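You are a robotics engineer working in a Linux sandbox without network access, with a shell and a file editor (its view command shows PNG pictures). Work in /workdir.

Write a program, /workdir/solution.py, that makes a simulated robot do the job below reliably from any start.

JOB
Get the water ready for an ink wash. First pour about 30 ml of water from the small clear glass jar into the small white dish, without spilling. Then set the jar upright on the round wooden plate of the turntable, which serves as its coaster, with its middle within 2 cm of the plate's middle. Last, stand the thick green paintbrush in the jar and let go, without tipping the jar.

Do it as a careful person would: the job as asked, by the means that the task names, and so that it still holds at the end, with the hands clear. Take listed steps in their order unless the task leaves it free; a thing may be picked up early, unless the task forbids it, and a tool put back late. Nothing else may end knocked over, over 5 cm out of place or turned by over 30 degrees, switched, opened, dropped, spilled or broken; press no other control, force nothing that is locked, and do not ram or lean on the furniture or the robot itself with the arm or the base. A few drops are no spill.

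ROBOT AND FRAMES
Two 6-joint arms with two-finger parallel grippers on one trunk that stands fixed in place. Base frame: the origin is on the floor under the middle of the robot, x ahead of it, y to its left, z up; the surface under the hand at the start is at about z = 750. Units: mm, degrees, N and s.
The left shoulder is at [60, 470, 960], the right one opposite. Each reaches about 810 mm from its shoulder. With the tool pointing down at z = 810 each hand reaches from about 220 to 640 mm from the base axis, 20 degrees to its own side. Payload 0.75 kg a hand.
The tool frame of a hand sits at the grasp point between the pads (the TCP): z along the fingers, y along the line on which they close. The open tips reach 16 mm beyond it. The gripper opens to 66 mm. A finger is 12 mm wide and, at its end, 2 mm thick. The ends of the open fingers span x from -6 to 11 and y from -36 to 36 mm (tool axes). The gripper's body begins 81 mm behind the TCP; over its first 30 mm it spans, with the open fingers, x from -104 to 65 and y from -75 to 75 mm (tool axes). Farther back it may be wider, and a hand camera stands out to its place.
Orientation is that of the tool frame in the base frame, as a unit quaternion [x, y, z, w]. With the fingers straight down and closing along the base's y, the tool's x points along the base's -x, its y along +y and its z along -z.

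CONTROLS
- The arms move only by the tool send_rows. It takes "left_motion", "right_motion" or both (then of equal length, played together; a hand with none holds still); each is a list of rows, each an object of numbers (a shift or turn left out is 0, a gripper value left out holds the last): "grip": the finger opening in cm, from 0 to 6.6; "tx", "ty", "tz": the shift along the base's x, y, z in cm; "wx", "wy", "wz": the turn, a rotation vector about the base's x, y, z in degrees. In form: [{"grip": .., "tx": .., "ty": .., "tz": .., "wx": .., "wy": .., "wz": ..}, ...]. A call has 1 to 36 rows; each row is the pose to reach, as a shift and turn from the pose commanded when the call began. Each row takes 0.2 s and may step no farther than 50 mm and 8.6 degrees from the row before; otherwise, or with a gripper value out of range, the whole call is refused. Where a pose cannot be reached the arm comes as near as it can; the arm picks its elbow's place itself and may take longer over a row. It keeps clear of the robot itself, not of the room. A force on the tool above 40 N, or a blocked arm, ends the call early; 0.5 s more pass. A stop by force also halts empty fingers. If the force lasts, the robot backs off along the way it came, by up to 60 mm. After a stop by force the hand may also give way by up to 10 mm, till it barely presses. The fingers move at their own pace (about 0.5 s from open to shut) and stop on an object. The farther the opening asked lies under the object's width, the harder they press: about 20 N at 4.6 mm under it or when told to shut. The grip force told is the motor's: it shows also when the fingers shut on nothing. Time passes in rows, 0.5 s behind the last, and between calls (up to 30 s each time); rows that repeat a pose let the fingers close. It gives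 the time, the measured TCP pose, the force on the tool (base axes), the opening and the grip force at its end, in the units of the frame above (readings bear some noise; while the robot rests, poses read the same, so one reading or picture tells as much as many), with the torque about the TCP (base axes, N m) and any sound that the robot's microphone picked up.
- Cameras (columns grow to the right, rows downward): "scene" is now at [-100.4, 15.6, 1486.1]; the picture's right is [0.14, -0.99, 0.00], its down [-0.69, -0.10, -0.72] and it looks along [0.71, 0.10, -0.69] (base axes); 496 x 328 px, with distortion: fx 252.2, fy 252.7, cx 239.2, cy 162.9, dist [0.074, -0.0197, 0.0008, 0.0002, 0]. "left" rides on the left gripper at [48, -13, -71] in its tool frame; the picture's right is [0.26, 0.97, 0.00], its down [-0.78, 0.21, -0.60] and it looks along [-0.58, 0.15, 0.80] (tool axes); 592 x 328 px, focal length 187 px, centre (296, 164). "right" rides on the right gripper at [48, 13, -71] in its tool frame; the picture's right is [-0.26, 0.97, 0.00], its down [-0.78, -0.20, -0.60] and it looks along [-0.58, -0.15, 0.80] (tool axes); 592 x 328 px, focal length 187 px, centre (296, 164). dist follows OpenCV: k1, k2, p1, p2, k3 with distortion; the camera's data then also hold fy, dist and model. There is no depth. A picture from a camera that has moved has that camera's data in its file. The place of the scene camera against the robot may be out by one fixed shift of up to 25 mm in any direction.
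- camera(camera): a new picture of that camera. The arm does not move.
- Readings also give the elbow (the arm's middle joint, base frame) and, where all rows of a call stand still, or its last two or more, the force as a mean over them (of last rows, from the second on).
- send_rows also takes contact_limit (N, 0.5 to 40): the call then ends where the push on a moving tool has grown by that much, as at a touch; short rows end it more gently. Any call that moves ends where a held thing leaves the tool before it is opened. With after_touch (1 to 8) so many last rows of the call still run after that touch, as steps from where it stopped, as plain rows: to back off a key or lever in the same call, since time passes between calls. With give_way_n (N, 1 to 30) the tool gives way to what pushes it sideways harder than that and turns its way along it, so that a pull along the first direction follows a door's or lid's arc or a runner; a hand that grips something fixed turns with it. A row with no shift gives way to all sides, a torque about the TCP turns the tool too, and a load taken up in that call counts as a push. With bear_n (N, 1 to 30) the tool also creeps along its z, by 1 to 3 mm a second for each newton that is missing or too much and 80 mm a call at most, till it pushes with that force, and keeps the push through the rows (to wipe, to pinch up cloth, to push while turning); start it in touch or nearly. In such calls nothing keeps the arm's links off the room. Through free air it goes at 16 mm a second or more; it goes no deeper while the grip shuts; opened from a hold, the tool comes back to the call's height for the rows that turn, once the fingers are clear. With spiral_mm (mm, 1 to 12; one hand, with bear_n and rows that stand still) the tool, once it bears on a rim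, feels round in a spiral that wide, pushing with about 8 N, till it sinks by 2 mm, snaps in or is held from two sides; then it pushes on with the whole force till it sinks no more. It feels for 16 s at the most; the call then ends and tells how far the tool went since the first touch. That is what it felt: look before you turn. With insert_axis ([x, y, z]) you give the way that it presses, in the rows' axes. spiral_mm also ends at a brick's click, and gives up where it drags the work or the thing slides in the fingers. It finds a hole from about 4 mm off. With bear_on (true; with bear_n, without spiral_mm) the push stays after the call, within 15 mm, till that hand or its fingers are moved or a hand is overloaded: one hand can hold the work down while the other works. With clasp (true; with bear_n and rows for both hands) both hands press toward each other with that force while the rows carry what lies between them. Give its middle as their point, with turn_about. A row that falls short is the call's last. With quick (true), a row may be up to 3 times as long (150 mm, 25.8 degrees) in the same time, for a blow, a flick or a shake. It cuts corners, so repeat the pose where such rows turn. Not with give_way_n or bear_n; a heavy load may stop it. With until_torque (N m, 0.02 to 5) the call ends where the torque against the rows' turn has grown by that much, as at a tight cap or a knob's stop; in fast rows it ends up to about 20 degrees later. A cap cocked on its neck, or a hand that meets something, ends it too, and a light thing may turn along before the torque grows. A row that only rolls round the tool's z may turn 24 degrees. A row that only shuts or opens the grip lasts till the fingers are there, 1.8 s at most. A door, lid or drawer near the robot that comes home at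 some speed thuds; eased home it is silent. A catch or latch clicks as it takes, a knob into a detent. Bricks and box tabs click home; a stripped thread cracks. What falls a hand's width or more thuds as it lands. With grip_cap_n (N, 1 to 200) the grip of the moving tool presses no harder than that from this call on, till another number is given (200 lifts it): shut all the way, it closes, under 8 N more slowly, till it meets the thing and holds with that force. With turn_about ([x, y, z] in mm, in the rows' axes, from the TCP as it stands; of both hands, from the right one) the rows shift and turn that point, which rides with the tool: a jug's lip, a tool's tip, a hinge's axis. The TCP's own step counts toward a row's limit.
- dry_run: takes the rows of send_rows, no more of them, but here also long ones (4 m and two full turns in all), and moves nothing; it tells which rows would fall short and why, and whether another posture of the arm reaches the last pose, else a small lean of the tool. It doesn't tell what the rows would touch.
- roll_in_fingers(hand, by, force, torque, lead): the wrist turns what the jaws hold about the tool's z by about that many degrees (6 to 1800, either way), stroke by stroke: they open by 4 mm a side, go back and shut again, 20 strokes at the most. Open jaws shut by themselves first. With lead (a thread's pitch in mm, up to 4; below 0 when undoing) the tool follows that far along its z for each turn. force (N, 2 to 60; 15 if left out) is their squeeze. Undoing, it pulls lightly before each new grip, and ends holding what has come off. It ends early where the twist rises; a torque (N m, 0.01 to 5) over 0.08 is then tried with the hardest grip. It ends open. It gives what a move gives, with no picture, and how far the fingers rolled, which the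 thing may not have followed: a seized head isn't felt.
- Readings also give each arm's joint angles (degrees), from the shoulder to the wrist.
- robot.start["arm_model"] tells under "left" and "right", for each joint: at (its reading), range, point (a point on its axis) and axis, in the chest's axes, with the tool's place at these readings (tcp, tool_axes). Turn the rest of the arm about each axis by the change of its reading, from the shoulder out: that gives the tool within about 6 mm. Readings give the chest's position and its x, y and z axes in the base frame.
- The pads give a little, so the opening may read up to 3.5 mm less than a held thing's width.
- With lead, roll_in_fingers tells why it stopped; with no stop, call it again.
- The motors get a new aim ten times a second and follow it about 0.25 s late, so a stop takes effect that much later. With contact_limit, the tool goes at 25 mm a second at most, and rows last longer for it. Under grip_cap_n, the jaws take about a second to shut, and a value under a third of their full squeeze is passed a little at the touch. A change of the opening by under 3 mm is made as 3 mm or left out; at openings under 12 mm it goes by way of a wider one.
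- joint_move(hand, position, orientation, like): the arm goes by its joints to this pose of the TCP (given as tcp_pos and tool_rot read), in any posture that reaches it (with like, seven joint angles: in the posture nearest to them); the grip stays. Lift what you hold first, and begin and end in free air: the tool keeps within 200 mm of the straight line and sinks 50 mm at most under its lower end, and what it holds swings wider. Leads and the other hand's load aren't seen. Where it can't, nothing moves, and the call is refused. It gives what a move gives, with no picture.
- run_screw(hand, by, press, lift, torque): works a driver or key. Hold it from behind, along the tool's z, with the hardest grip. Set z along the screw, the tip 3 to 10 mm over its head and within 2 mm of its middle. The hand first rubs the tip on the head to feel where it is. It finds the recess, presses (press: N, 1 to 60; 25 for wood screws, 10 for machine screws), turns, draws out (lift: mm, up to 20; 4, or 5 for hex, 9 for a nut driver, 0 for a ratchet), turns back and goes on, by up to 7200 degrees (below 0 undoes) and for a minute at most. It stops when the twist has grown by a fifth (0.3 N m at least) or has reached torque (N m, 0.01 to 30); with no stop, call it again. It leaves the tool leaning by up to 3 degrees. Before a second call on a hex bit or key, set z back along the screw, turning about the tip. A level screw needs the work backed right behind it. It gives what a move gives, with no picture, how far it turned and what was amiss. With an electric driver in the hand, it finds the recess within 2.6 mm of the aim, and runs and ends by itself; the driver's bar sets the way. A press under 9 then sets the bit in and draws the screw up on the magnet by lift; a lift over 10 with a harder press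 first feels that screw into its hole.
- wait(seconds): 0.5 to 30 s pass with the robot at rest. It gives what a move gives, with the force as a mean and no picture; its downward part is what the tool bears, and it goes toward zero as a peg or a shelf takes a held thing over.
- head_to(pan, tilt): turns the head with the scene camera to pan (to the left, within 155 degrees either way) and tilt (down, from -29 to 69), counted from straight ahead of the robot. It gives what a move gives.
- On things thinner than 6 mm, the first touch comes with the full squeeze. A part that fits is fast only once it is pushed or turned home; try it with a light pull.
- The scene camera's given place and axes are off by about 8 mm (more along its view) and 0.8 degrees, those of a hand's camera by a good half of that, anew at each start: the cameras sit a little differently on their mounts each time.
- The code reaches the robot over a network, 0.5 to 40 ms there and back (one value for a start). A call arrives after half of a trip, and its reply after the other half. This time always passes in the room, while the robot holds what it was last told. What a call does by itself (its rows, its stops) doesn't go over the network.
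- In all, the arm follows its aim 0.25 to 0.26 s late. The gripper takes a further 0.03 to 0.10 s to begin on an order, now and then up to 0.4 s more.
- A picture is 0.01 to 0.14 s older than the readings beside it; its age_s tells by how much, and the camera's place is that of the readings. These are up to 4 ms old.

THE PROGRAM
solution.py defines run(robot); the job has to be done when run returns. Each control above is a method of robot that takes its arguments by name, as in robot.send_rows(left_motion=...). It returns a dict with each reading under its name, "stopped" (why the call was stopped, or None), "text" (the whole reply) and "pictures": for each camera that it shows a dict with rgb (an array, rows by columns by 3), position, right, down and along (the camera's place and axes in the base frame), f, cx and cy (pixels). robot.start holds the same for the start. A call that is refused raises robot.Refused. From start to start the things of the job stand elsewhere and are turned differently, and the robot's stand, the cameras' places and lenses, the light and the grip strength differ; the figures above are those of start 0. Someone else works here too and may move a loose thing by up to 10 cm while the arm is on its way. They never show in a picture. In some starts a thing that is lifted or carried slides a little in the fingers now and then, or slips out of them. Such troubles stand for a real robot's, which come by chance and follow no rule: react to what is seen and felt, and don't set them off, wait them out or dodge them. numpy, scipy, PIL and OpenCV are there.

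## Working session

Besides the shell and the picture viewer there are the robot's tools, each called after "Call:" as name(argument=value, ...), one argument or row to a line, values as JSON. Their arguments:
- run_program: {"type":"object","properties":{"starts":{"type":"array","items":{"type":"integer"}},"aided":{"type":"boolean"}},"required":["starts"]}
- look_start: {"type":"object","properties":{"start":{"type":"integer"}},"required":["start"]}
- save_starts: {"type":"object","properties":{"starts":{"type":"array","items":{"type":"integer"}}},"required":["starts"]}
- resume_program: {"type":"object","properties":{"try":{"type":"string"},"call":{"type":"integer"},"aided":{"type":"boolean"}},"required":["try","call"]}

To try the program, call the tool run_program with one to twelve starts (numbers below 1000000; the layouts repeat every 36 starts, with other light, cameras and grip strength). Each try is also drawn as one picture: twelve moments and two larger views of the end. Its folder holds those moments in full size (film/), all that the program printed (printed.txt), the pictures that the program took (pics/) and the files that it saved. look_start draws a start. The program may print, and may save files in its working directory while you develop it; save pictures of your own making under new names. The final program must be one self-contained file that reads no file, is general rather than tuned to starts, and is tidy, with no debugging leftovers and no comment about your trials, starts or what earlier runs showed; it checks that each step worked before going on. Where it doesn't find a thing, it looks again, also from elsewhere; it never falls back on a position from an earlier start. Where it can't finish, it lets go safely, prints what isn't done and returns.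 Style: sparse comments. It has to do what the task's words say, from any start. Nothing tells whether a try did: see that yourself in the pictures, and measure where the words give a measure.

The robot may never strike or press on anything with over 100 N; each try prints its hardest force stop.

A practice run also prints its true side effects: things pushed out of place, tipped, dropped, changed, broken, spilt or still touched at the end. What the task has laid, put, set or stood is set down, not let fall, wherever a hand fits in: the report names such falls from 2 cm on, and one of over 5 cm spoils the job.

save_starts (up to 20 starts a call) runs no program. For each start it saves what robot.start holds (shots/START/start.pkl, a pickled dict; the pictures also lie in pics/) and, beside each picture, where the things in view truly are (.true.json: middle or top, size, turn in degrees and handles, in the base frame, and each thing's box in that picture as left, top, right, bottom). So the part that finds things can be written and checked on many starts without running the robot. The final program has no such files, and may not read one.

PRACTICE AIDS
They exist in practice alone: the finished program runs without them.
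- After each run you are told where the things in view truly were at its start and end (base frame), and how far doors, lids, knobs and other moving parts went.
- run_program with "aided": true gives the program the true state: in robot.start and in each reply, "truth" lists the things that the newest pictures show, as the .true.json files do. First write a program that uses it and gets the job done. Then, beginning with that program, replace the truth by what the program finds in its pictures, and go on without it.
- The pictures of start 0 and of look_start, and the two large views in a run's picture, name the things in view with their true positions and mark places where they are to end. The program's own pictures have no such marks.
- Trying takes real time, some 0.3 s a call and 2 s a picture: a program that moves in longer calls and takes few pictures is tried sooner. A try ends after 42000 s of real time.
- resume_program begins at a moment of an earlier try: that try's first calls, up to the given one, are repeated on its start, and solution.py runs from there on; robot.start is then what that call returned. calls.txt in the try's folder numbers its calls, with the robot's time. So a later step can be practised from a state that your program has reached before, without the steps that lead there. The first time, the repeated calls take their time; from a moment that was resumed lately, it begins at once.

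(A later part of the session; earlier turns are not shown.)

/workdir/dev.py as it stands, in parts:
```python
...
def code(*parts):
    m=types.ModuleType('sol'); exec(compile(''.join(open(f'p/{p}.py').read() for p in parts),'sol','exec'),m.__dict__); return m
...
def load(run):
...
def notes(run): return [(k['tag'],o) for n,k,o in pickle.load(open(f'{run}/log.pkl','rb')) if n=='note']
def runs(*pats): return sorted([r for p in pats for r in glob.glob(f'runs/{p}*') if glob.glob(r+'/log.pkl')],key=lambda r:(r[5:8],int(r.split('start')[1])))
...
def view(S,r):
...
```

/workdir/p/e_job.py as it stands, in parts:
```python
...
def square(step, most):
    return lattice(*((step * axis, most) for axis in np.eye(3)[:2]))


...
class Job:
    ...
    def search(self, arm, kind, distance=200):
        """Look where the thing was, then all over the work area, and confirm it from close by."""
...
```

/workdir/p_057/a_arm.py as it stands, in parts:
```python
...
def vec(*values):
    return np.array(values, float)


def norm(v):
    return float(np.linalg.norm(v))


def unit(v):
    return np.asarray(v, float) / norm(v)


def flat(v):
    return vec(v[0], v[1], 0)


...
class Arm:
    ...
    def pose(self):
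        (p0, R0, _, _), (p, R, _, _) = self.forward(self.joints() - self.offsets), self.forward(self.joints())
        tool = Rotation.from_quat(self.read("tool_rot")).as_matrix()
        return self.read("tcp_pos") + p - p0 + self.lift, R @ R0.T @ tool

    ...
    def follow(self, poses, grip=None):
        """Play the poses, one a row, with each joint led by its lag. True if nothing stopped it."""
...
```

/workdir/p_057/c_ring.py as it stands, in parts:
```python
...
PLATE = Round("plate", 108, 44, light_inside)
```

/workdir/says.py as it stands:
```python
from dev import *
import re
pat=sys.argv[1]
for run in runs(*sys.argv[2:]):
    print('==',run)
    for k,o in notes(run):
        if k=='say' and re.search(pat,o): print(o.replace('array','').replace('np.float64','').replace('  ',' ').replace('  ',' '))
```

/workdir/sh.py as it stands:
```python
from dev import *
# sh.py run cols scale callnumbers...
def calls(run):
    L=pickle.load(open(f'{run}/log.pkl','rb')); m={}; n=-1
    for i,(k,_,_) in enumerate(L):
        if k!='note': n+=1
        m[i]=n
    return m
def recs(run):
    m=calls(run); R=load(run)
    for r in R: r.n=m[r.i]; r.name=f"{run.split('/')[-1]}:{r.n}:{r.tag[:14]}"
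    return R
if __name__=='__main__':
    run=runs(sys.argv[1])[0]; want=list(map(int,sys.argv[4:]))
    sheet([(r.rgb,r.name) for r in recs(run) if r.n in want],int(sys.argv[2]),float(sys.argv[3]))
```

```bash
cd /workdir && cp final_057.py solution.py; python3 says.py 'ready|tilt .*error|GAUGE|RECOVER|\] in |held|EARLY|\] put' 066_start387 066_start567 066_start459 | cut -c1-210 | sed 's/true \[\[/T[[/'
```

```text
== runs/066_start387
[21] in 0.19 0.66 [-0.2 2.3 -5.1] [ 2.1 1.9 -0. ] -4.32 [ 0. 0.2 -1.5 2.6 1.4 -1.3]
[23] in 0.24 0.72 [ 0.7 3.1 -7.2] [-0.8 2.1 0. ] -4.32 [ 0. 0.2 -1.5 2.6 1.4 -1.3]
[25] in 0.66 0 [-1.4 5.3 2.2] [ 0.5 -1.3 0. ] -4.32 [ 0. 0.2 -1.5 2.6 1.4 -1.3]
[27] held 0.50 [ -6.3 24.8 -14. ] axis [-32.3 -16.3 -44.5] tilt 1.28 w 7.00 wet 0.64 41.31 T[[337.0, 122.0, 795.0], 2]
[31] held 0.43 [ -6.1 25.8 -16.3] axis [-26.7 -16.4 -48. ] tilt 5.85 w 6.00 wet 0.58 42.99 T[[340.0, 120.0, 806.0], 4]
[33] held 0.38 [ -4.9 25.8 -14.9] axis [-26.2 -17. -48. ] tilt 0.62 w 6.00 wet 0.50 40.89 T[[362.0, 94.0, 802.0], 3]
[36] held 0.42 [ -5.1 25.9 -15.8] axis [-25.3 -16.9 -48.5] tilt 0.63 w 6.00 wet 0.68 42.79 T[[388.0, 69.0, 851.0], 3]
[38] held 0.36 [ -3.5 25.2 -16.6] axis [-27.6 -16.7 -47.4] tilt 28.85 w 6.00 wet 0.45 36.71 T[[421.0, 63.0, 836.0], 27]
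[40] held 0.36 [ -4. 25.5 -15.9] axis [-27.6 -16.7 -47.4] tilt 42.68 w 6.00 wet 0 None T[[428.0, 62.0, 837.0], 41]
[40] tilt 42.68 41 jar-dish error [1.1 5.1 8.8] [ 4.2 -9.1 0. ]
[41] ready 46.42 45 brim 52.47 peak 62.88 depth 36.84 amount 30
[43] held 0.36 [ -4.8 25.7 -15.2] axis [-30.6 -15.9 -45.7] tilt 36.21 w 6.00 wet 0.45 38.99 T[[426.0, 63.0, 838.0], 33]
[45] held 0.43 [ -4.9 26.2 -13.1] axis [-32. -14.6 -45.3] tilt 2.01 w 6.00 wet 0.52 42.56 T[[402.0, 49.0, 850.0], 4]
[45] EARLY 0.57 0.68 15.18 16.93
[48] held 0.50 [ -5.2 26.1 -12.5] axis [-26.8 -18.2 -47.3] tilt 6.80 w 5.70 wet 0.53 42.53 T[[402.0, 81.0, 806.0], 8]
[54] put [[400.0, 81.0, 795.0], 1]
[60] GAUGE 0.98 15.36 16.31
[72] in 0.42 0.71 [ 0.1 1.2 -3.3] [-0.5 2. 0. ] -2.42 [ 0. 0.8 -1.8 1.9 0.9 -0.7]
[74] in 0.36 0.72 [-0.5 1.6 -3.2] [-0.6 1.5 0. ] -2.42 [ 0. 0.8 -1.8 1.9 0.9 -0.7]
[76] in 0.63 0 [-0.3 1.1 -2.2] [ 0.5 -0.6 0. ] -2.42 [ 0. 0.8 -1.8 1.9 0.9 -0.7]
[78] held 0.52 [ -4. 24.5 -13.7] axis [-29.2 -16.4 -46.5] tilt 6.26 w 6.50 wet 0.74 48.39 T[[396.0, 87.0, 795.0], 1]
[82] held 0.50 [ -5.5 26.4 -11.4] axis [-30.8 -14.7 -46. ] tilt 3.32 w 6.00 wet 0.64 47.93 T[[386.0, 85.0, 806.0], 1]
[85] held 0.50 [ -5.6 26.7 -10. ] axis [-31.3 -14.7 -45.7] tilt 1.15 w 6.00 wet 0.80 47.22 T[[390.0, 59.0, 852.0], 2]
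[87] held 0.45 [ -4.6 26.2 -11.7] axis [-32.4 -14.6 -45. ] tilt 28.94 w 6.00 wet 0.49 43.32 T[[422.0, 63.0, 843.0], 27]
[89] held 0.43 [ -4.7 26.1 -11.1] axis [-32.4 -14.6 -45. ] tilt 46.32 w 6.00 wet 0 None T[[429.0, 64.0, 840.0], 45]
[89] tilt 46.32 45 jar-dish error [1.7 5.3 3.8] [ 4.2 -9.1 0. ]
[90] ready 50.88 49 brim 56.65 peak 63.76 depth 43.00 amount 13.69
[92] held 0.42 [ -4.5 26. -11.8] axis [-32.5 -15. -44.7] tilt 35.01 w 6.00 wet 0.56 45.51 T[[425.0, 64.0, 838.0], 34]
[94] held 0.40 [ -5.8 26.9 -10.1] axis [-30.9 -14.4 -46.1] tilt 1.87 w 6.00 wet 0.69 49.58 T[[401.0, 51.0, 851.0], 1]
[94] EARLY 0.52 0.65 13.40 23.38
[96] held 0.59 [-4.4 27.4 -7.6] axis [-26.8 -17.2 -47.6] tilt 5.81 w 4.40 wet 0.44 46.22 T[[407.0, 76.0, 856.0], 9]
[99] held 0.61 [-5.2 27. -7.6] axis [-24.3 -15.4 -49.5] tilt 3.52 w 4.40 wet 0.63 46.83 T[[401.0, -92.0, 860.0], 4]
[106] put [[405.0, -97.0, 842.0], 5]
[112] GAUGE 0.96 13.17 24.25
[124] in 0.40 0 [ -8.2 4.4 -45.5] [ 3.6 -1.5 0. ] 32.10 [ 0. 0.1 -1.5 1.9 0. -0.6]
[124] RECOVER [' File "solution.py", line 740, in take_jar', ' raise Lost'] ['attempt', 'pour', 'take_jar']
[131] GAUGE 0.98 13.03 24.74
== runs/066_start459
[21] in 0.35 0.65 [ 0.2 -0.2 -3.1] [ 0.5 0.1 -0. ] -2.03 [ 0. 0.3 -0.9 1.4 -0.1 -0.9]
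[23] in 0.40 0.75 [-0.3 2.2 -1.4] [-0.6 1.5 0. ] -2.03 [ 0. 0.3 -0.9 1.4 -0.1 -0.9]
[25] held 0.30 [ -2.3 26. -14.1] axis [-32.6 -12.6 -45.4] tilt 2.56 w 6.50 wet 0.54 33.26 T[[336.0, 119.0, 795.0], 2]
[27] held 0.38 [ -5.5 24.6 -10.2] axis [-31.1 -17. -45. ] tilt 2.78 w 6.10 wet 0.71 39.63 T[[335.0, 118.0, 804.0], 2]
[30] held 0.36 [ -5.3 24.6 -10.5] axis [-31. -17.1 -45.1] tilt 0.42 w 6.10 wet 0.62 39.63 T[[364.0, 86.0, 806.0], 2]
[32] held 0.35 [-6. 24.8 -9.8] axis [-30.5 -17.5 -45.2] tilt 0.77 w 6.10 wet 0.84 41.27 T[[395.0, 58.0, 802.0], 1]
[34] held 0.38 [-6.3 25.2 -8.9] axis [-28.9 -16.9 -46.5] tilt 28.77 w 6.10 wet 0.69 43.41 T[[429.0, 56.0, 813.0], 30]
[36] held 0.43 [-9. 25.6 -4.6] axis [-28.9 -16.9 -46.5] tilt 43.09 w 6.10 wet 0 None T[[434.0, 64.0, 812.0], 44]
[37] RECOVER [' File "solution.py", line 812, in check_steady', ' raise Lost'] ['attempt', 'pour', 'dip', 'check_steady']
[45] put [[403.0, 66.0, 795.0], 2]
[68] in 0.35 0.80 [-0.4 0.3 -3.2] [ 0.3 1. -0. ] -0.63 [ 0. 0.3 -0.8 1.4 -0. -0.2]
[70] in 0.45 0.76 [-0.7 1.3 -2.1] [ 0.6 1.4 -0. ] -0.63 [ 0. 0.3 -0.8 1.4 -0. -0.2]
[72] in 0.43 0.79 [-0.6 1.3 -2. ] [ 0.6 1.1 -0. ] -0.63 [ 0. 0.3 -0.8 1.4 -0. -0.2]
[74] held 0.33 [-6. 24.8 -9.1] axis [-32.4 -17.2 -44. ] tilt 2.75 w 6.50 wet 0.72 41.36 T[[399.0, 67.0, 795.0], 2]
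[78] held 0.33 [-5. 25.2 -9.8] axis [-31.1 -16.6 -45.2] tilt 2.89 w 6.50 wet 0.67 41.63 T[[392.0, 68.0, 806.0], 1]
[80] held 0.24 [-5.9 24.7 -9.1] axis [-31. -18.2 -44.6] tilt 1.69 w 6.50 wet 0.60 42.26 T[[392.0, 57.0, 806.0], 2]
[82] held 0.33 [-6. 25.2 -8.4] axis [-30.6 -17.1 -45.3] tilt 29.71 w 6.50 wet 0.67 42.72 T[[423.0, 63.0, 812.0], 31]
[84] held 0.36 [-8.7 25.4 -4.3] axis [-30.6 -17.1 -45.3] tilt 44.38 w 6.50 wet 0 None T[[431.0, 67.0, 824.0], 45]
[85] RECOVER [' File "solution.py", line 812, in check_steady', ' raise Lost'] ['attempt', 'pour', 'dip', 'check_steady']
[93] put [[397.0, 71.0, 795.0], 2]
[116] in 0.40 0.71 [-1.2 1. -3.3] [-0.4 0.7 0. ] 0.24 [ 0. 0.3 -0.8 1.3 -0.2 -0.1]
[118] in 0.42 0.75 [-1.4 2. -2.1] [ 0.1 1.4 -0. ] 0.24 [ 0. 0.3 -0.8 1.3 -0.2 -0.1]
[120] in 0.35 0.72 [-1.3 1.9 -2. ] [-0.4 1.4 0. ] 0.24 [ 0. 0.3 -0.8 1.3 -0.2 -0.1]
[122] held 0.33 [ -5.7 24.5 -10.5] axis [-32.1 -17.2 -44.3] tilt 3.96 w 6.50 wet 0.75 41.17 T[[393.0, 73.0, 795.0], 3]
[125] held 0.35 [ -4.8 25.2 -11. ] axis [-28.3 -16.9 -46.9] tilt 6.12 w 5.70 wet 0.66 41.51 T[[396.0, 73.0, 807.0], 4]
[127] held 0.36 [ -5.4 24.9 -10.9] axis [-29.3 -17.3 -46.1] tilt 1.37 w 5.70 wet 0.58 41.67 T[[391.0, 59.0, 803.0], 3]
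[129] held 0.43 [ -5.9 25.2 -10.2] axis [-28.9 -17.2 -46.4] tilt 28.76 w 5.70 wet 0.74 41.29 T[[427.0, 62.0, 811.0], 30]
[131] held 0.45 [ -6.1 25.2 -10. ] axis [-28.9 -17.2 -46.4] tilt 43.95 w 5.70 wet 0 None T[[433.0, 66.0, 812.0], 45]
[131] tilt 43.95 45 jar-dish error [-2.6 1.5 1.8] [ 4.2 -9.1 0. ]
[132] ready 48.07 49 brim 53.96 peak 64.01 depth 38.90 amount 30
[134] held 0.40 [ -5.8 24.9 -10.7] axis [-28.7 -17.7 -46.3] tilt 34.67 w 5.70 wet 0.68 51.42 T[[429.0, 67.0, 811.0], 36]
[136] held 0.42 [ -3.5 23.9 -13.1] axis [-31.1 -16.6 -45.2] tilt 3.08 w 5.70 wet 0.57 49.52 T[[405.0, 53.0, 851.0], 2]
[136] EARLY 0.90 0.74 11.17 31.97
[138] held 0.36 [ -5.5 24.9 -11. ] axis [-28.8 -17.6 -46.3] tilt 3.11 w 5.70 wet 0.75 51.93 T[[407.0, 63.0, 855.0], 2]
[140] held 0.33 [ -4.1 25.7 -12.7] axis [-27.1 -16.2 -47.8] tilt 2.66 w 5.70 wet 0.65 52.42 T[[413.0, -95.0, 848.0], 2]
[144] put [[414.0, -102.0, 840.0], 1]
[150] GAUGE 0.99 11.11 32.20
== runs/066_start567
[21] in 0.49 0 [ 7.7 -9.3 -6.2] [-1.1 1.7 0. ] 1.25 [ 0. -0.2 0.2 0.4 -0.4 1.3]
[23] in 0.47 0 [-8.8 8. 5.4] [ 4.2 -3.8 0. ] 1.25 [ 0. -0.2 0.2 0.4 -0.4 1.3]
[23] RECOVER [' File "solution.py", line 740, in take_jar', ' raise Lost'] ['attempt', 'pour', 'take_jar']
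[40] RECOVER [' File "solution.py", line 722, in approach_jar', ' raise Lost'] ['attempt', 'pour', 'approach_jar']
[61] in 0.19 0.64 [-0.8 1.4 -4.3] [ 0.9 1.6 -0. ] 0.34 [ 0. 0. -0.5 0.6 -0.3 0.5]
[63] in 0.42 0 [-6.7 8.2 2.5] [ 4.3 -4. 0. ] 0.34 [ 0. 0. -0.5 0.6 -0.3 0.5]
[63] RECOVER [' File "solution.py", line 740, in take_jar', ' raise Lost'] ['attempt', 'pour', 'take_jar']
[82] RECOVER [' File "solution.py", line 722, in approach_jar', ' raise Lost'] ['attempt', 'pour', 'approach_jar']
[99] RECOVER [' File "solution.py", line 722, in approach_jar', ' raise Lost'] ['attempt', 'pour', 'approach_jar']
[118] RECOVER [' File "solution.py", line 722, in approach_jar', ' raise Lost'] ['attempt', 'pour', 'approach_jar']
```

```bash
cd /workdir && python3 - <<'E'
import json,glob,numpy as np
for run in ['064_start387','051_start351']+[r[5:] for r in sorted(glob.glob('runs/065*'))]+['066_start387','066_start423','066_start495','066_start27']:
    out=[]
    for f in sorted(glob.glob(f'runs/{run}/pics/*_left.json'))[1:22]:
        j=json.load(open(f))
        if j['position'][2]<960 and j['position'][1]<200: out.append('%d:%.0f,%.0f,%.0f'%(int(f.split('/')[-1][:3]),*j['position']))
    print(run,*out[-8:])
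E
python3 says.py 'ready|tilt .*error|yaw|GAUGE|\] dish' 066_start423 066_start495 066_start531 066_start315 066_start27| cut -c1-200; rm -f v/a.png; python3 sh.py 066_start387 4 0.6 114 116 118 120 122 124 127 129 131 133 135 137
```

```text
064_start387 35:292,130,888 38:320,99,939 41:407,132,933 43:432,143,920 47:420,140,926 49:347,102,940 52:328,108,945 54:340,-37,937
051_start351 32:297,132,887 35:326,99,891 37:411,131,905 40:436,143,894 44:425,139,900 46:351,103,940 49:330,101,945 51:341,-35,937
065_start387 31:266,157,892 33:293,130,887 37:322,97,940 40:408,132,931 42:434,143,920 46:422,139,926 49:347,102,939 65:412,152,959
065_start423 29:268,158,881 31:266,159,892 34:293,130,888 37:322,103,937 40:406,131,932 42:435,144,925 46:420,138,925 48:347,102,941
065_start459 28:268,159,879 30:267,160,890 33:295,133,886 35:327,101,889 38:416,130,927 40:438,141,913 44:428,137,920 47:351,103,940
065_start495 29:267,158,879 31:266,159,891 34:295,131,886 36:325,103,888 39:411,129,927 41:437,143,920 45:424,139,925 47:351,103,937
065_start531 29:268,157,880 31:267,157,892 34:296,131,888 36:326,101,891 39:413,129,924 41:438,144,916 45:427,137,923 47:351,103,941
065_start567 33:299,127,890 36:329,94,892 38:413,123,925 41:437,139,916 45:425,132,923 47:351,96,939 52:342,96,894 66:412,151,960
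066_start387 38:262,156,873 40:291,130,877 44:318,104,927 47:399,128,921 49:419,136,915 53:410,133,919 55:338,103,919 59:320,117,871
066_start423 34:291,130,876 38:314,103,921 41:400,138,924 43:431,148,912 47:419,142,920 50:349,110,933 52:333,111,931 56:338,-38,926
066_start495 37:258,163,872 39:291,132,870 41:321,98,873 44:401,140,891 46:424,154,885 50:411,149,888 52:342,113,875 56:347,-48,921
066_start27 38:295,129,881 40:322,100,880 43:404,130,894 45:426,139,903 47:435,145,884 50:418,135,907 52:350,101,938 55:326,102,943
== runs/066_start27
[9] yaw 24
[33] dish 0.65 [ 2. -12.3 4.2]
[35] dish 0.40 [-1.3 3.5 7.3]
[37] tilt 41.92 42 jar-dish error [-0.1 6.7 4.4] [ 4.2 -9.1 0. ]
[39] ready 45.95 46 brim 51.98 peak 62.50 depth 36.20 amount 30
[43] dish 0.89 [-4.5 1. 4.7]
[58] GAUGE 0.99 12.71 25.96
== runs/066_start315
[9] yaw 24
[30] dish 0.51 [ 1.1 -10.8 6. ]
[32] dish 0.31 [-4.2 1.9 7.8]
[34] tilt 42.99 44 jar-dish error [-1.7 4.6 2.3] [ 4.3 -9. 0. ]
[36] ready 46.82 47 brim 52.82 peak 63.14 depth 37.31 amount 30
[40] dish 0.55 [-7.4 0.2 5.9]
[55] GAUGE 0.99 11.66 30.05
== runs/066_start423
[9] yaw 24
[31] dish 0.58 [ 3.2 -8.7 8.1]
[33] dish 0.65 [-3.4 -3.5 8.6]
[35] tilt 43.03 44 jar-dish error [-1.7 -2. 4.4] [ 4.2 -9.1 0. ]
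[36] ready 46.81 48 brim 52.99 peak 63.27 depth 37.54 amount 30
[40] dish 0.68 [-8. -1. 7.]
[56] GAUGE 1.00 11.41 31.04
== runs/066_start495
[9] yaw 24
[34] dish 0.43 [-3.1 -0.7 5.2]
[36] dish 0.19 [-8.8 5.1 16.4]
[38] tilt 43.80 43 jar-dish error [ 0. -2.1 1.6] [ 4.2 -9.1 0. ]
[39] ready 47.56 47 brim 53.65 peak 63.77 depth 38.46 amount 30
[43] dish 0.38 [-3.5 0.5 1.4]
[56] GAUGE 1.00 12.32 27.46
== runs/066_start531
[9] yaw 24
[30] yaw 24
[53] dish 0.64 [ 3.4 -8.5 4.8]
[55] dish 0.60 [-2. 2.1 8.9]
[57] tilt 43.65 44 jar-dish error [-0.5 5.5 1.2] [ 4.2 -9.1 0. ]
[58] ready 47.41 48 brim 53.40 peak 63.58 depth 38.11 amount 30
[62] dish 0.71 [-5.7 -0.4 6.3]
[77] GAUGE 0.99 11.51 30.65
```

View /workdir/v/a.png

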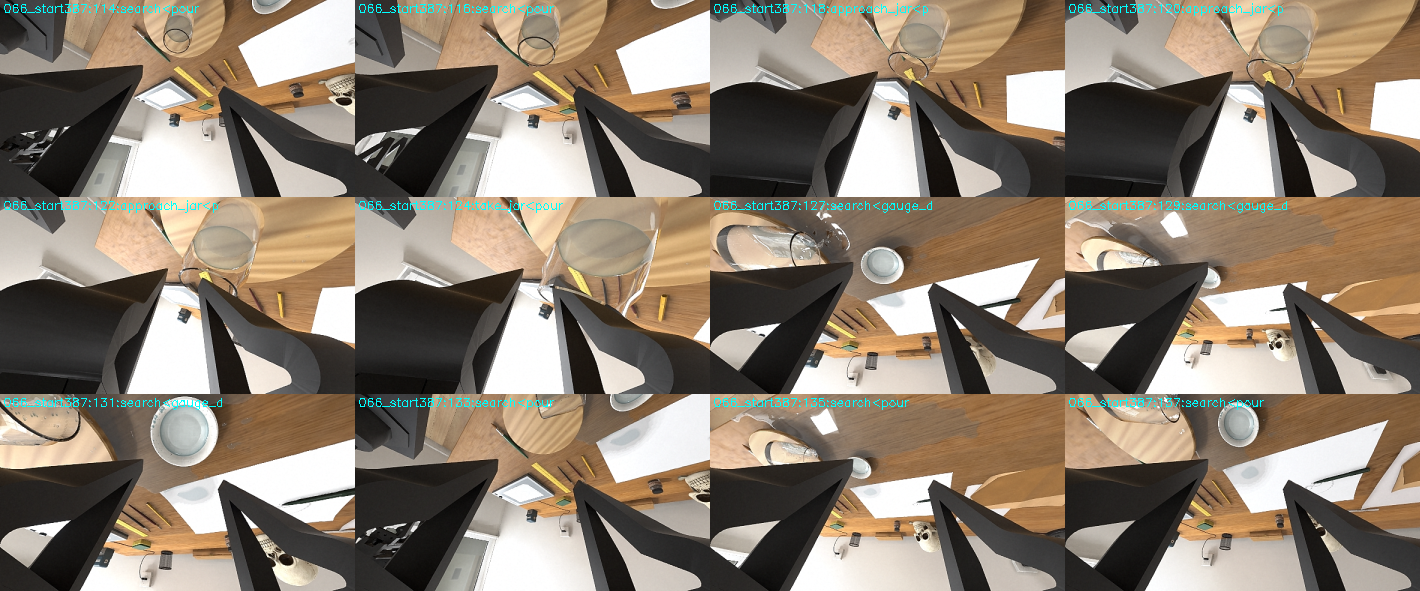

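```bash
cd /workdir && cat > t96.py <<'E'
from sh import *
o=[]
for run in runs(*sys.argv[1:]):
    N=[x for k,x in notes(run) if k=='say']
    for i,x in enumerate(N):
        if 'EARLY' in x:
            g=next((y for y in N[i:] if 'GAUGE' in y),None)
            if g: o.append((float(x.split()[3]),float(x.split()[-1]),float(g.split()[-1])))
o=np.array(o); ok=o[:,0]>.5
print(len(o),'valid',ok.mean(),'diff',(o[ok,1]-o[ok,2]).mean(),(o[ok,1]-o[ok,2]).std(),np.sort(o[ok,1]-o[ok,2])[[0,1,2,-3,-2,-1]])
print(o[~ok]); print('early<25.5',(o[ok,1]<25.5).mean())
E
python3 t96.py 04 05 06; python3 - <<'E'
import pickle,numpy as np
L=pickle.load(open('/workdir/v/layouts.pkl','rb'))
for l,(j,d,p) in sorted(L.items()):
    d=np.array(d[:2]);o=d-[60,470];o/=np.linalg.norm(o);q=d-100*np.array([-o[1],o[0]])
    print(l,round(np.linalg.norm(q-p[:2])),end='; ')
E
```

```text
95 valid 1.0 diff -0.8089473684210525 2.3995146323609133 [-11.5 -10.1  -4.8   1.3   1.3  14.2]
[]
early<25.5 0.22105263157894736
0 221; 1 312; 2 293; 3 236; 4 349; 5 312; 6 295; 7 257; 8 274; 9 190; 10 330; 11 343; 12 362; 13 306; 14 320; 15 360; 16 316; 17 225; 18 275; 19 347; 20 271; 21 247; 22 354; 23 295; 24 247; 25 335; 26 332; 27 123; 28 273; 29 205; 30 229; 31 264; 32 366; 33 310; 34 309; 35 354; 
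```

```bash
cd /workdir && cat >> t96.py <<'E'
for run in runs(*sys.argv[1:]):
    N=[x for k,x in notes(run) if k=='say']
    for i,x in enumerate(N):
        if 'EARLY' in x:
            g=next((y for y in N[i:] if 'GAUGE' in y),None)
            if g and (abs(float(x.split()[-1])-float(g.split()[-1]))>2.5 or 22<float(x.split()[-1])<25.5): print(run[5:],x,g)
E
python3 t96.py 04 05 | tail -n +4
```

```text
041_start15 [42] EARLY 0.79 0.75 12.95 25.05 [65] GAUGE 1.00 12.80 25.63
041_start23 [41] EARLY 0.78 0.70 13.43 23.24 [61] GAUGE 0.99 12.76 25.76
041_start303 [82] EARLY 0.58 0.69 11.93 28.98 [102] GAUGE 1.00 11.16 32.02
042_start10 [43] EARLY 0.41 0.74 8.79 41.85 [54] GAUGE 0.98 12.27 27.67
042_start23 [41] EARLY 0.81 0.73 13.01 24.83 [52] GAUGE 1.00 12.35 27.34
044_start81 [77] EARLY 0.84 0.71 12.33 27.43 [93] GAUGE 0.98 11.56 30.43
047_start347 [79] EARLY 0.58 0.64 13.47 23.09 [100] GAUGE 0.96 12.57 26.48
048_start303 [46] EARLY 0.61 0.65 13.39 23.39 [66] GAUGE 1.00 12.13 28.20
048_start347 [82] EARLY 0.52 0.68 13.60 22.64 [94] GAUGE 0.99 12.59 26.41
049_start15 [42] EARLY 0.78 0.74 13.41 23.33 [65] GAUGE 0.98 13.19 24.14
049_start303 [45] EARLY 0.61 0.68 11.99 28.74 [65] GAUGE 1.00 11.35 31.26
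050_start2 [45] EARLY 0.75 0.53 17.30 9.97 [65] GAUGE 0.99 13.91 21.48
050_start9 [38] EARLY 0.79 0.70 13.29 23.76 [54] GAUGE 1.00 12.74 25.84
050_start19 [41] EARLY 0.79 0.70 15.74 14.99 [63] GAUGE 0.96 12.94 25.07
050_start23 [81] EARLY 0.82 0.68 13.33 23.64 [102] GAUGE 1.00 12.69 26.03
050_start28 [40] EARLY 0.78 0.78 13.52 22.92 [61] GAUGE 0.91 13.09 24.54
```

```bash
cd /workdir && cat > t97.py <<'E'
from sh import *
out=[]
for run in runs(*sys.argv[1:]):
    L=pickle.load(open(run+'/log.pkl','rb')); last=None; n=-1
    for k,a,o in L:
        if k=='note': continue
        n+=1
        if k=='camera' and a.get('bias') is not None:
            if last and last[0].startswith('approach_jar') and last[1]==a['camera']:
                out.append((a['bias'][1][2]-last[2][1][2],np.abs(a['bias'][0]-last[2][0]).max(),run[5:],n))
            last=(a['tag'],a['camera'],a['bias'])
d=np.array([x[0] for x in out]); print(len(d),d.std(),np.percentile(np.abs(d),[50,90,99]))
for x in sorted(out,key=lambda x:-abs(x[0]))[:10]: print('%.1f %.1f'%x[:2],*x[2:])
E
python3 t97.py 04 05 06; python3 says.py '\] water|\] in ' 066_start387 | tail -5
```

```text
873 2.486644496212067 [0.7 3.2 8.2]
32.9 1.0 066_start387 124
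24.5 0.5 066_start567 116
23.5 0.7 066_start567 80
-11.4 0.3 040_start32 433
-11.1 0.4 040_start32 455
-10.2 2.9 066_start387 19
9.6 1.0 040_start32 431
9.1 0.9 040_start32 453
-8.6 0.1 066_start531 38
8.0 0.1 041_start303 143
[76] in 0.63 0 [-0.3 1.1 -2.2] [ 0.5 -0.6 0. ] -2.42 [ 0. 0.8 -1.8 1.9 0.9 -0.7]
[118] water 45.46 0.55 [0.4 0.4 0. ]
[120] water 45.19 0.70 [1.7 3.3 0.1]
[122] water 23.79 0.36 [-0.5 -0.6 -0. ]
[124] in 0.40 0 [ -8.2 4.4 -45.5] [ 3.6 -1.5 0. ] 32.10 [ 0. 0.1 -1.5 1.9 0. -0.6]
```

```bash
cd /workdir && cat > t97.py <<'E'
from sh import *
S=code('a_arm')
out=[]
for run in runs(*sys.argv[1:]):
    L=pickle.load(open(run+'/log.pkl','rb')); last=None; n=-1; st=dict(L[0][2])
    if 'arm_model' not in st: continue
    for k,a,o in L:
        if k=='note': continue
        n+=1; st={**st,**o}
        if k=='camera' and a.get('bias') is not None:
            if last and last[0].startswith('approach_jar') and last[1]==a['camera']:
                arm=S.Arm(types.SimpleNamespace(start=L[0][2]),a['camera'],last[3]); z=[]
                for b in (last[2],a['bias']):
                    arm.offsets,arm.lift=b; p,R=arm.pose(); z.append((p+70*R[:,2])[2])
                out.append((z[1]-z[0],run[5:],n,a['camera']))
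            last=(a['tag'],a['camera'],a['bias'],st)
d=np.array([x[0] for x in out]); print(len(d),d.std(),np.percentile(np.abs(d),[50,90,99]))
for x in sorted(out,key=lambda x:-abs(x[0]))[:10]: print('%.1f'%x[0],*x[1:])
E
python3 t97.py 04 05 06
```

```text
873 2.742444166442707 [ 0.7  3.  10.3]
40.3 066_start387 124 left
27.4 066_start567 116 left
26.6 066_start567 80 left
-13.4 066_start387 19 left
-11.6 040_start32 433 left
11.5 040_start32 431 left
-11.3 040_start32 455 left
11.2 040_start32 453 left
-10.5 066_start567 17 left
10.3 066_start387 17 left
```

```bash
cd /workdir && cat > t98.py <<'E'
from sh import *
import re
S=code('a_arm','b_view','c_ring')
for run in runs(*sys.argv[1:]):
    N=[x for k,x in notes(run) if k=='say']
    for r in recs(run):
        h=[x for x in N if x.startswith(f'[{r.n}] held')]; d=[x for x in N if x.startswith(f'[{r.n}] dish')]
        if not(h and d and 'watch_dish' in r.tag): continue
        tilt=float(re.search(r'tilt ([\d.]+)',h[0])[1])
        if tilt>8 or any(x.startswith(f'[{r.n}] EARLY') for x in N): continue
        v=view(S,r); rim,ax=[np.array(x.split(),float) for x in re.findall(r'\[([-\d. ]+)\]',h[0])[1:3]]
        mid=v.tcp+v.tool@(rim-43*ax/57.3); T=r.T
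        exp=mid+np.array(T['turntable']['top'])-T['water jar']['centre']
        s=S.PLATE.follow(v,S.vec(*T['turntable']['top'][:2],794),S.UP,S.square(2,12),tilt=0.02)
        u=S.unit(S.flat(exp-mid))
        print(r.name,'seen %.2f'%s.seen,'vs true',s.centre-T['turntable']['top'],'vs jar',s.centre-exp,'gap err %.1f'%((s.centre-exp)@u),'if unmeasured %.1f'%((T['turntable']['top']-exp)@u))
E
python3 t98.py 065 066 039_start315 044_start315 044_start81
```

```text
Traceback (most recent call last):
  File "/workdir/t98.py", line 14, in <module>
    s=S.PLATE.follow(v,S.vec(*T['turntable']['top'][:2],794),S.UP,S.square(2,12),tilt=0.02)
                                                                  ^^^^^^^^
AttributeError: module 'sol' has no attribute 'square'
```

```bash
cd /workdir && sed -i "s/S=code('a_arm','b_view','c_ring')/S=code('a_arm','b_view','c_ring','d_brush','e_job')/" t98.py && python3 t98.py 065 066 039_start315 044_start315 044_start81
```

```text
039_start315:29:watch_jar<watc seen 0.45 vs true [-3.8 -3.2  0.3] vs jar [-4.9 -0.6  0.6] gap err -0.2 if unmeasured -2.8
044_start81:29:watch_jar<watc seen 0.59 vs true [ 2.   3.6 -0.6] vs jar [-0.3 -0.9 -1. ] gap err 0.9 if unmeasured 4.6
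044_start81:68:watch_jar<watc seen 0.63 vs true [-2.1  2.5 -1.4] vs jar [-4.  -0.5 -1.3] gap err 0.8 if unmeasured 3.1
044_start315:29:watch_jar<watc seen 0.47 vs true [-4.4 -4.  -0.2] vs jar [-6.5  0.2  0.5] gap err -1.3 if unmeasured -4.5
065_start387:30:watch_jar<watc seen 0.59 vs true [-7.5 -8.8 -5.9] vs jar [-7.5 -5.2 -5.1] gap err 3.9 if unmeasured -3.5
065_start423:30:watch_jar<watc seen 0.61 vs true [-11.1  -3.6  -1. ] vs jar [-7.9  0.2 -0.7] gap err -1.5 if unmeasured -3.2
065_start459:29:watch_jar<watc seen 0.43 vs true [-0.9 -1.1  3. ] vs jar [-4.6  5.4  2.8] gap err -6.1 if unmeasured -7.0
065_start495:29:watch_jar<watc seen 0.40 vs true [-2.5  0.8  3.1] vs jar [-4.2  5.7  3. ] gap err -6.3 if unmeasured -5.0
065_start531:29:watch_jar<watc seen 0.56 vs true [-0.3 -0.2  3.6] vs jar [-4.3  6.6  4. ] gap err -7.3 if unmeasured -7.4
065_start531:71:watch_jar<watc seen 0.54 vs true [ 0.8 -0.9  2.8] vs jar [-3.8  6.4  3.3] gap err -7.0 if unmeasured -8.1
065_start531:113:watch_jar<watc seen 0.61 vs true [ 2.6 -3.2  0.6] vs jar [-2.4  3.7  1.1] gap err -4.0 if unmeasured -7.6
065_start567:29:watch_jar<watc seen 0.57 vs true [-1.6  1.   2.6] vs jar [-5.4  6.   2.9] gap err -6.8 if unmeasured -5.6
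066_start27:33:watch_jar<watc seen 0.57 vs true [ -6.1 -10.9  -3.2] vs jar [-7.5 -4.3 -3.5] gap err 3.0 if unmeasured -6.7
066_start315:30:watch_jar<watc seen 0.61 vs true [ -2.7 -12.5  -6.7] vs jar [-6.7 -7.6 -6.3] gap err 6.3 if unmeasured -5.6
066_start387:36:watch_jar<watc seen 0.62 vs true [-7.5 -9.1  1.6] vs jar [-8.  -0.4 -0.1] gap err -1.1 if unmeasured -8.6
066_start387:85:watch_jar<watc seen 0.70 vs true [ -3.4 -13.3  -6.5] vs jar [-6.8 -4.7 -5.1] gap err 3.3 if unmeasured -9.1
066_start423:31:watch_jar<watc seen 0.55 vs true [-7.5 -3.1 -5.7] vs jar [-8.3 -1.3 -3.9] gap err -0.4 if unmeasured -1.9
066_start459:32:watch_jar<watc seen 0.68 vs true [ -1.4 -10.9  -5.9] vs jar [-5.4 -5.5 -5.2] gap err 4.6 if unmeasured -6.0
066_start459:80:watch_jar<watc seen 0.64 vs true [-2.4 -7.3 -3.4] vs jar [-7.6 -1.3 -2.6] gap err -0.1 if unmeasured -6.8
066_start459:127:watch_jar<watc seen 0.57 vs true [-1.  -7.5 -3.3] vs jar [-5.  -3.  -4.2] gap err 2.0 if unmeasured -5.2
066_start495:34:watch_jar<watc seen 0.68 vs true [-1.9 -1.1 -2.7] vs jar [-2.1 -1.9 -2.5] gap err 1.5 if unmeasured 0.8
066_start531:53:watch_jar<watc seen 0.63 vs true [-2.  -4.  -0.5] vs jar [-7.9  6.7  2.1] gap err -8.1 if unmeasured -11.6
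```

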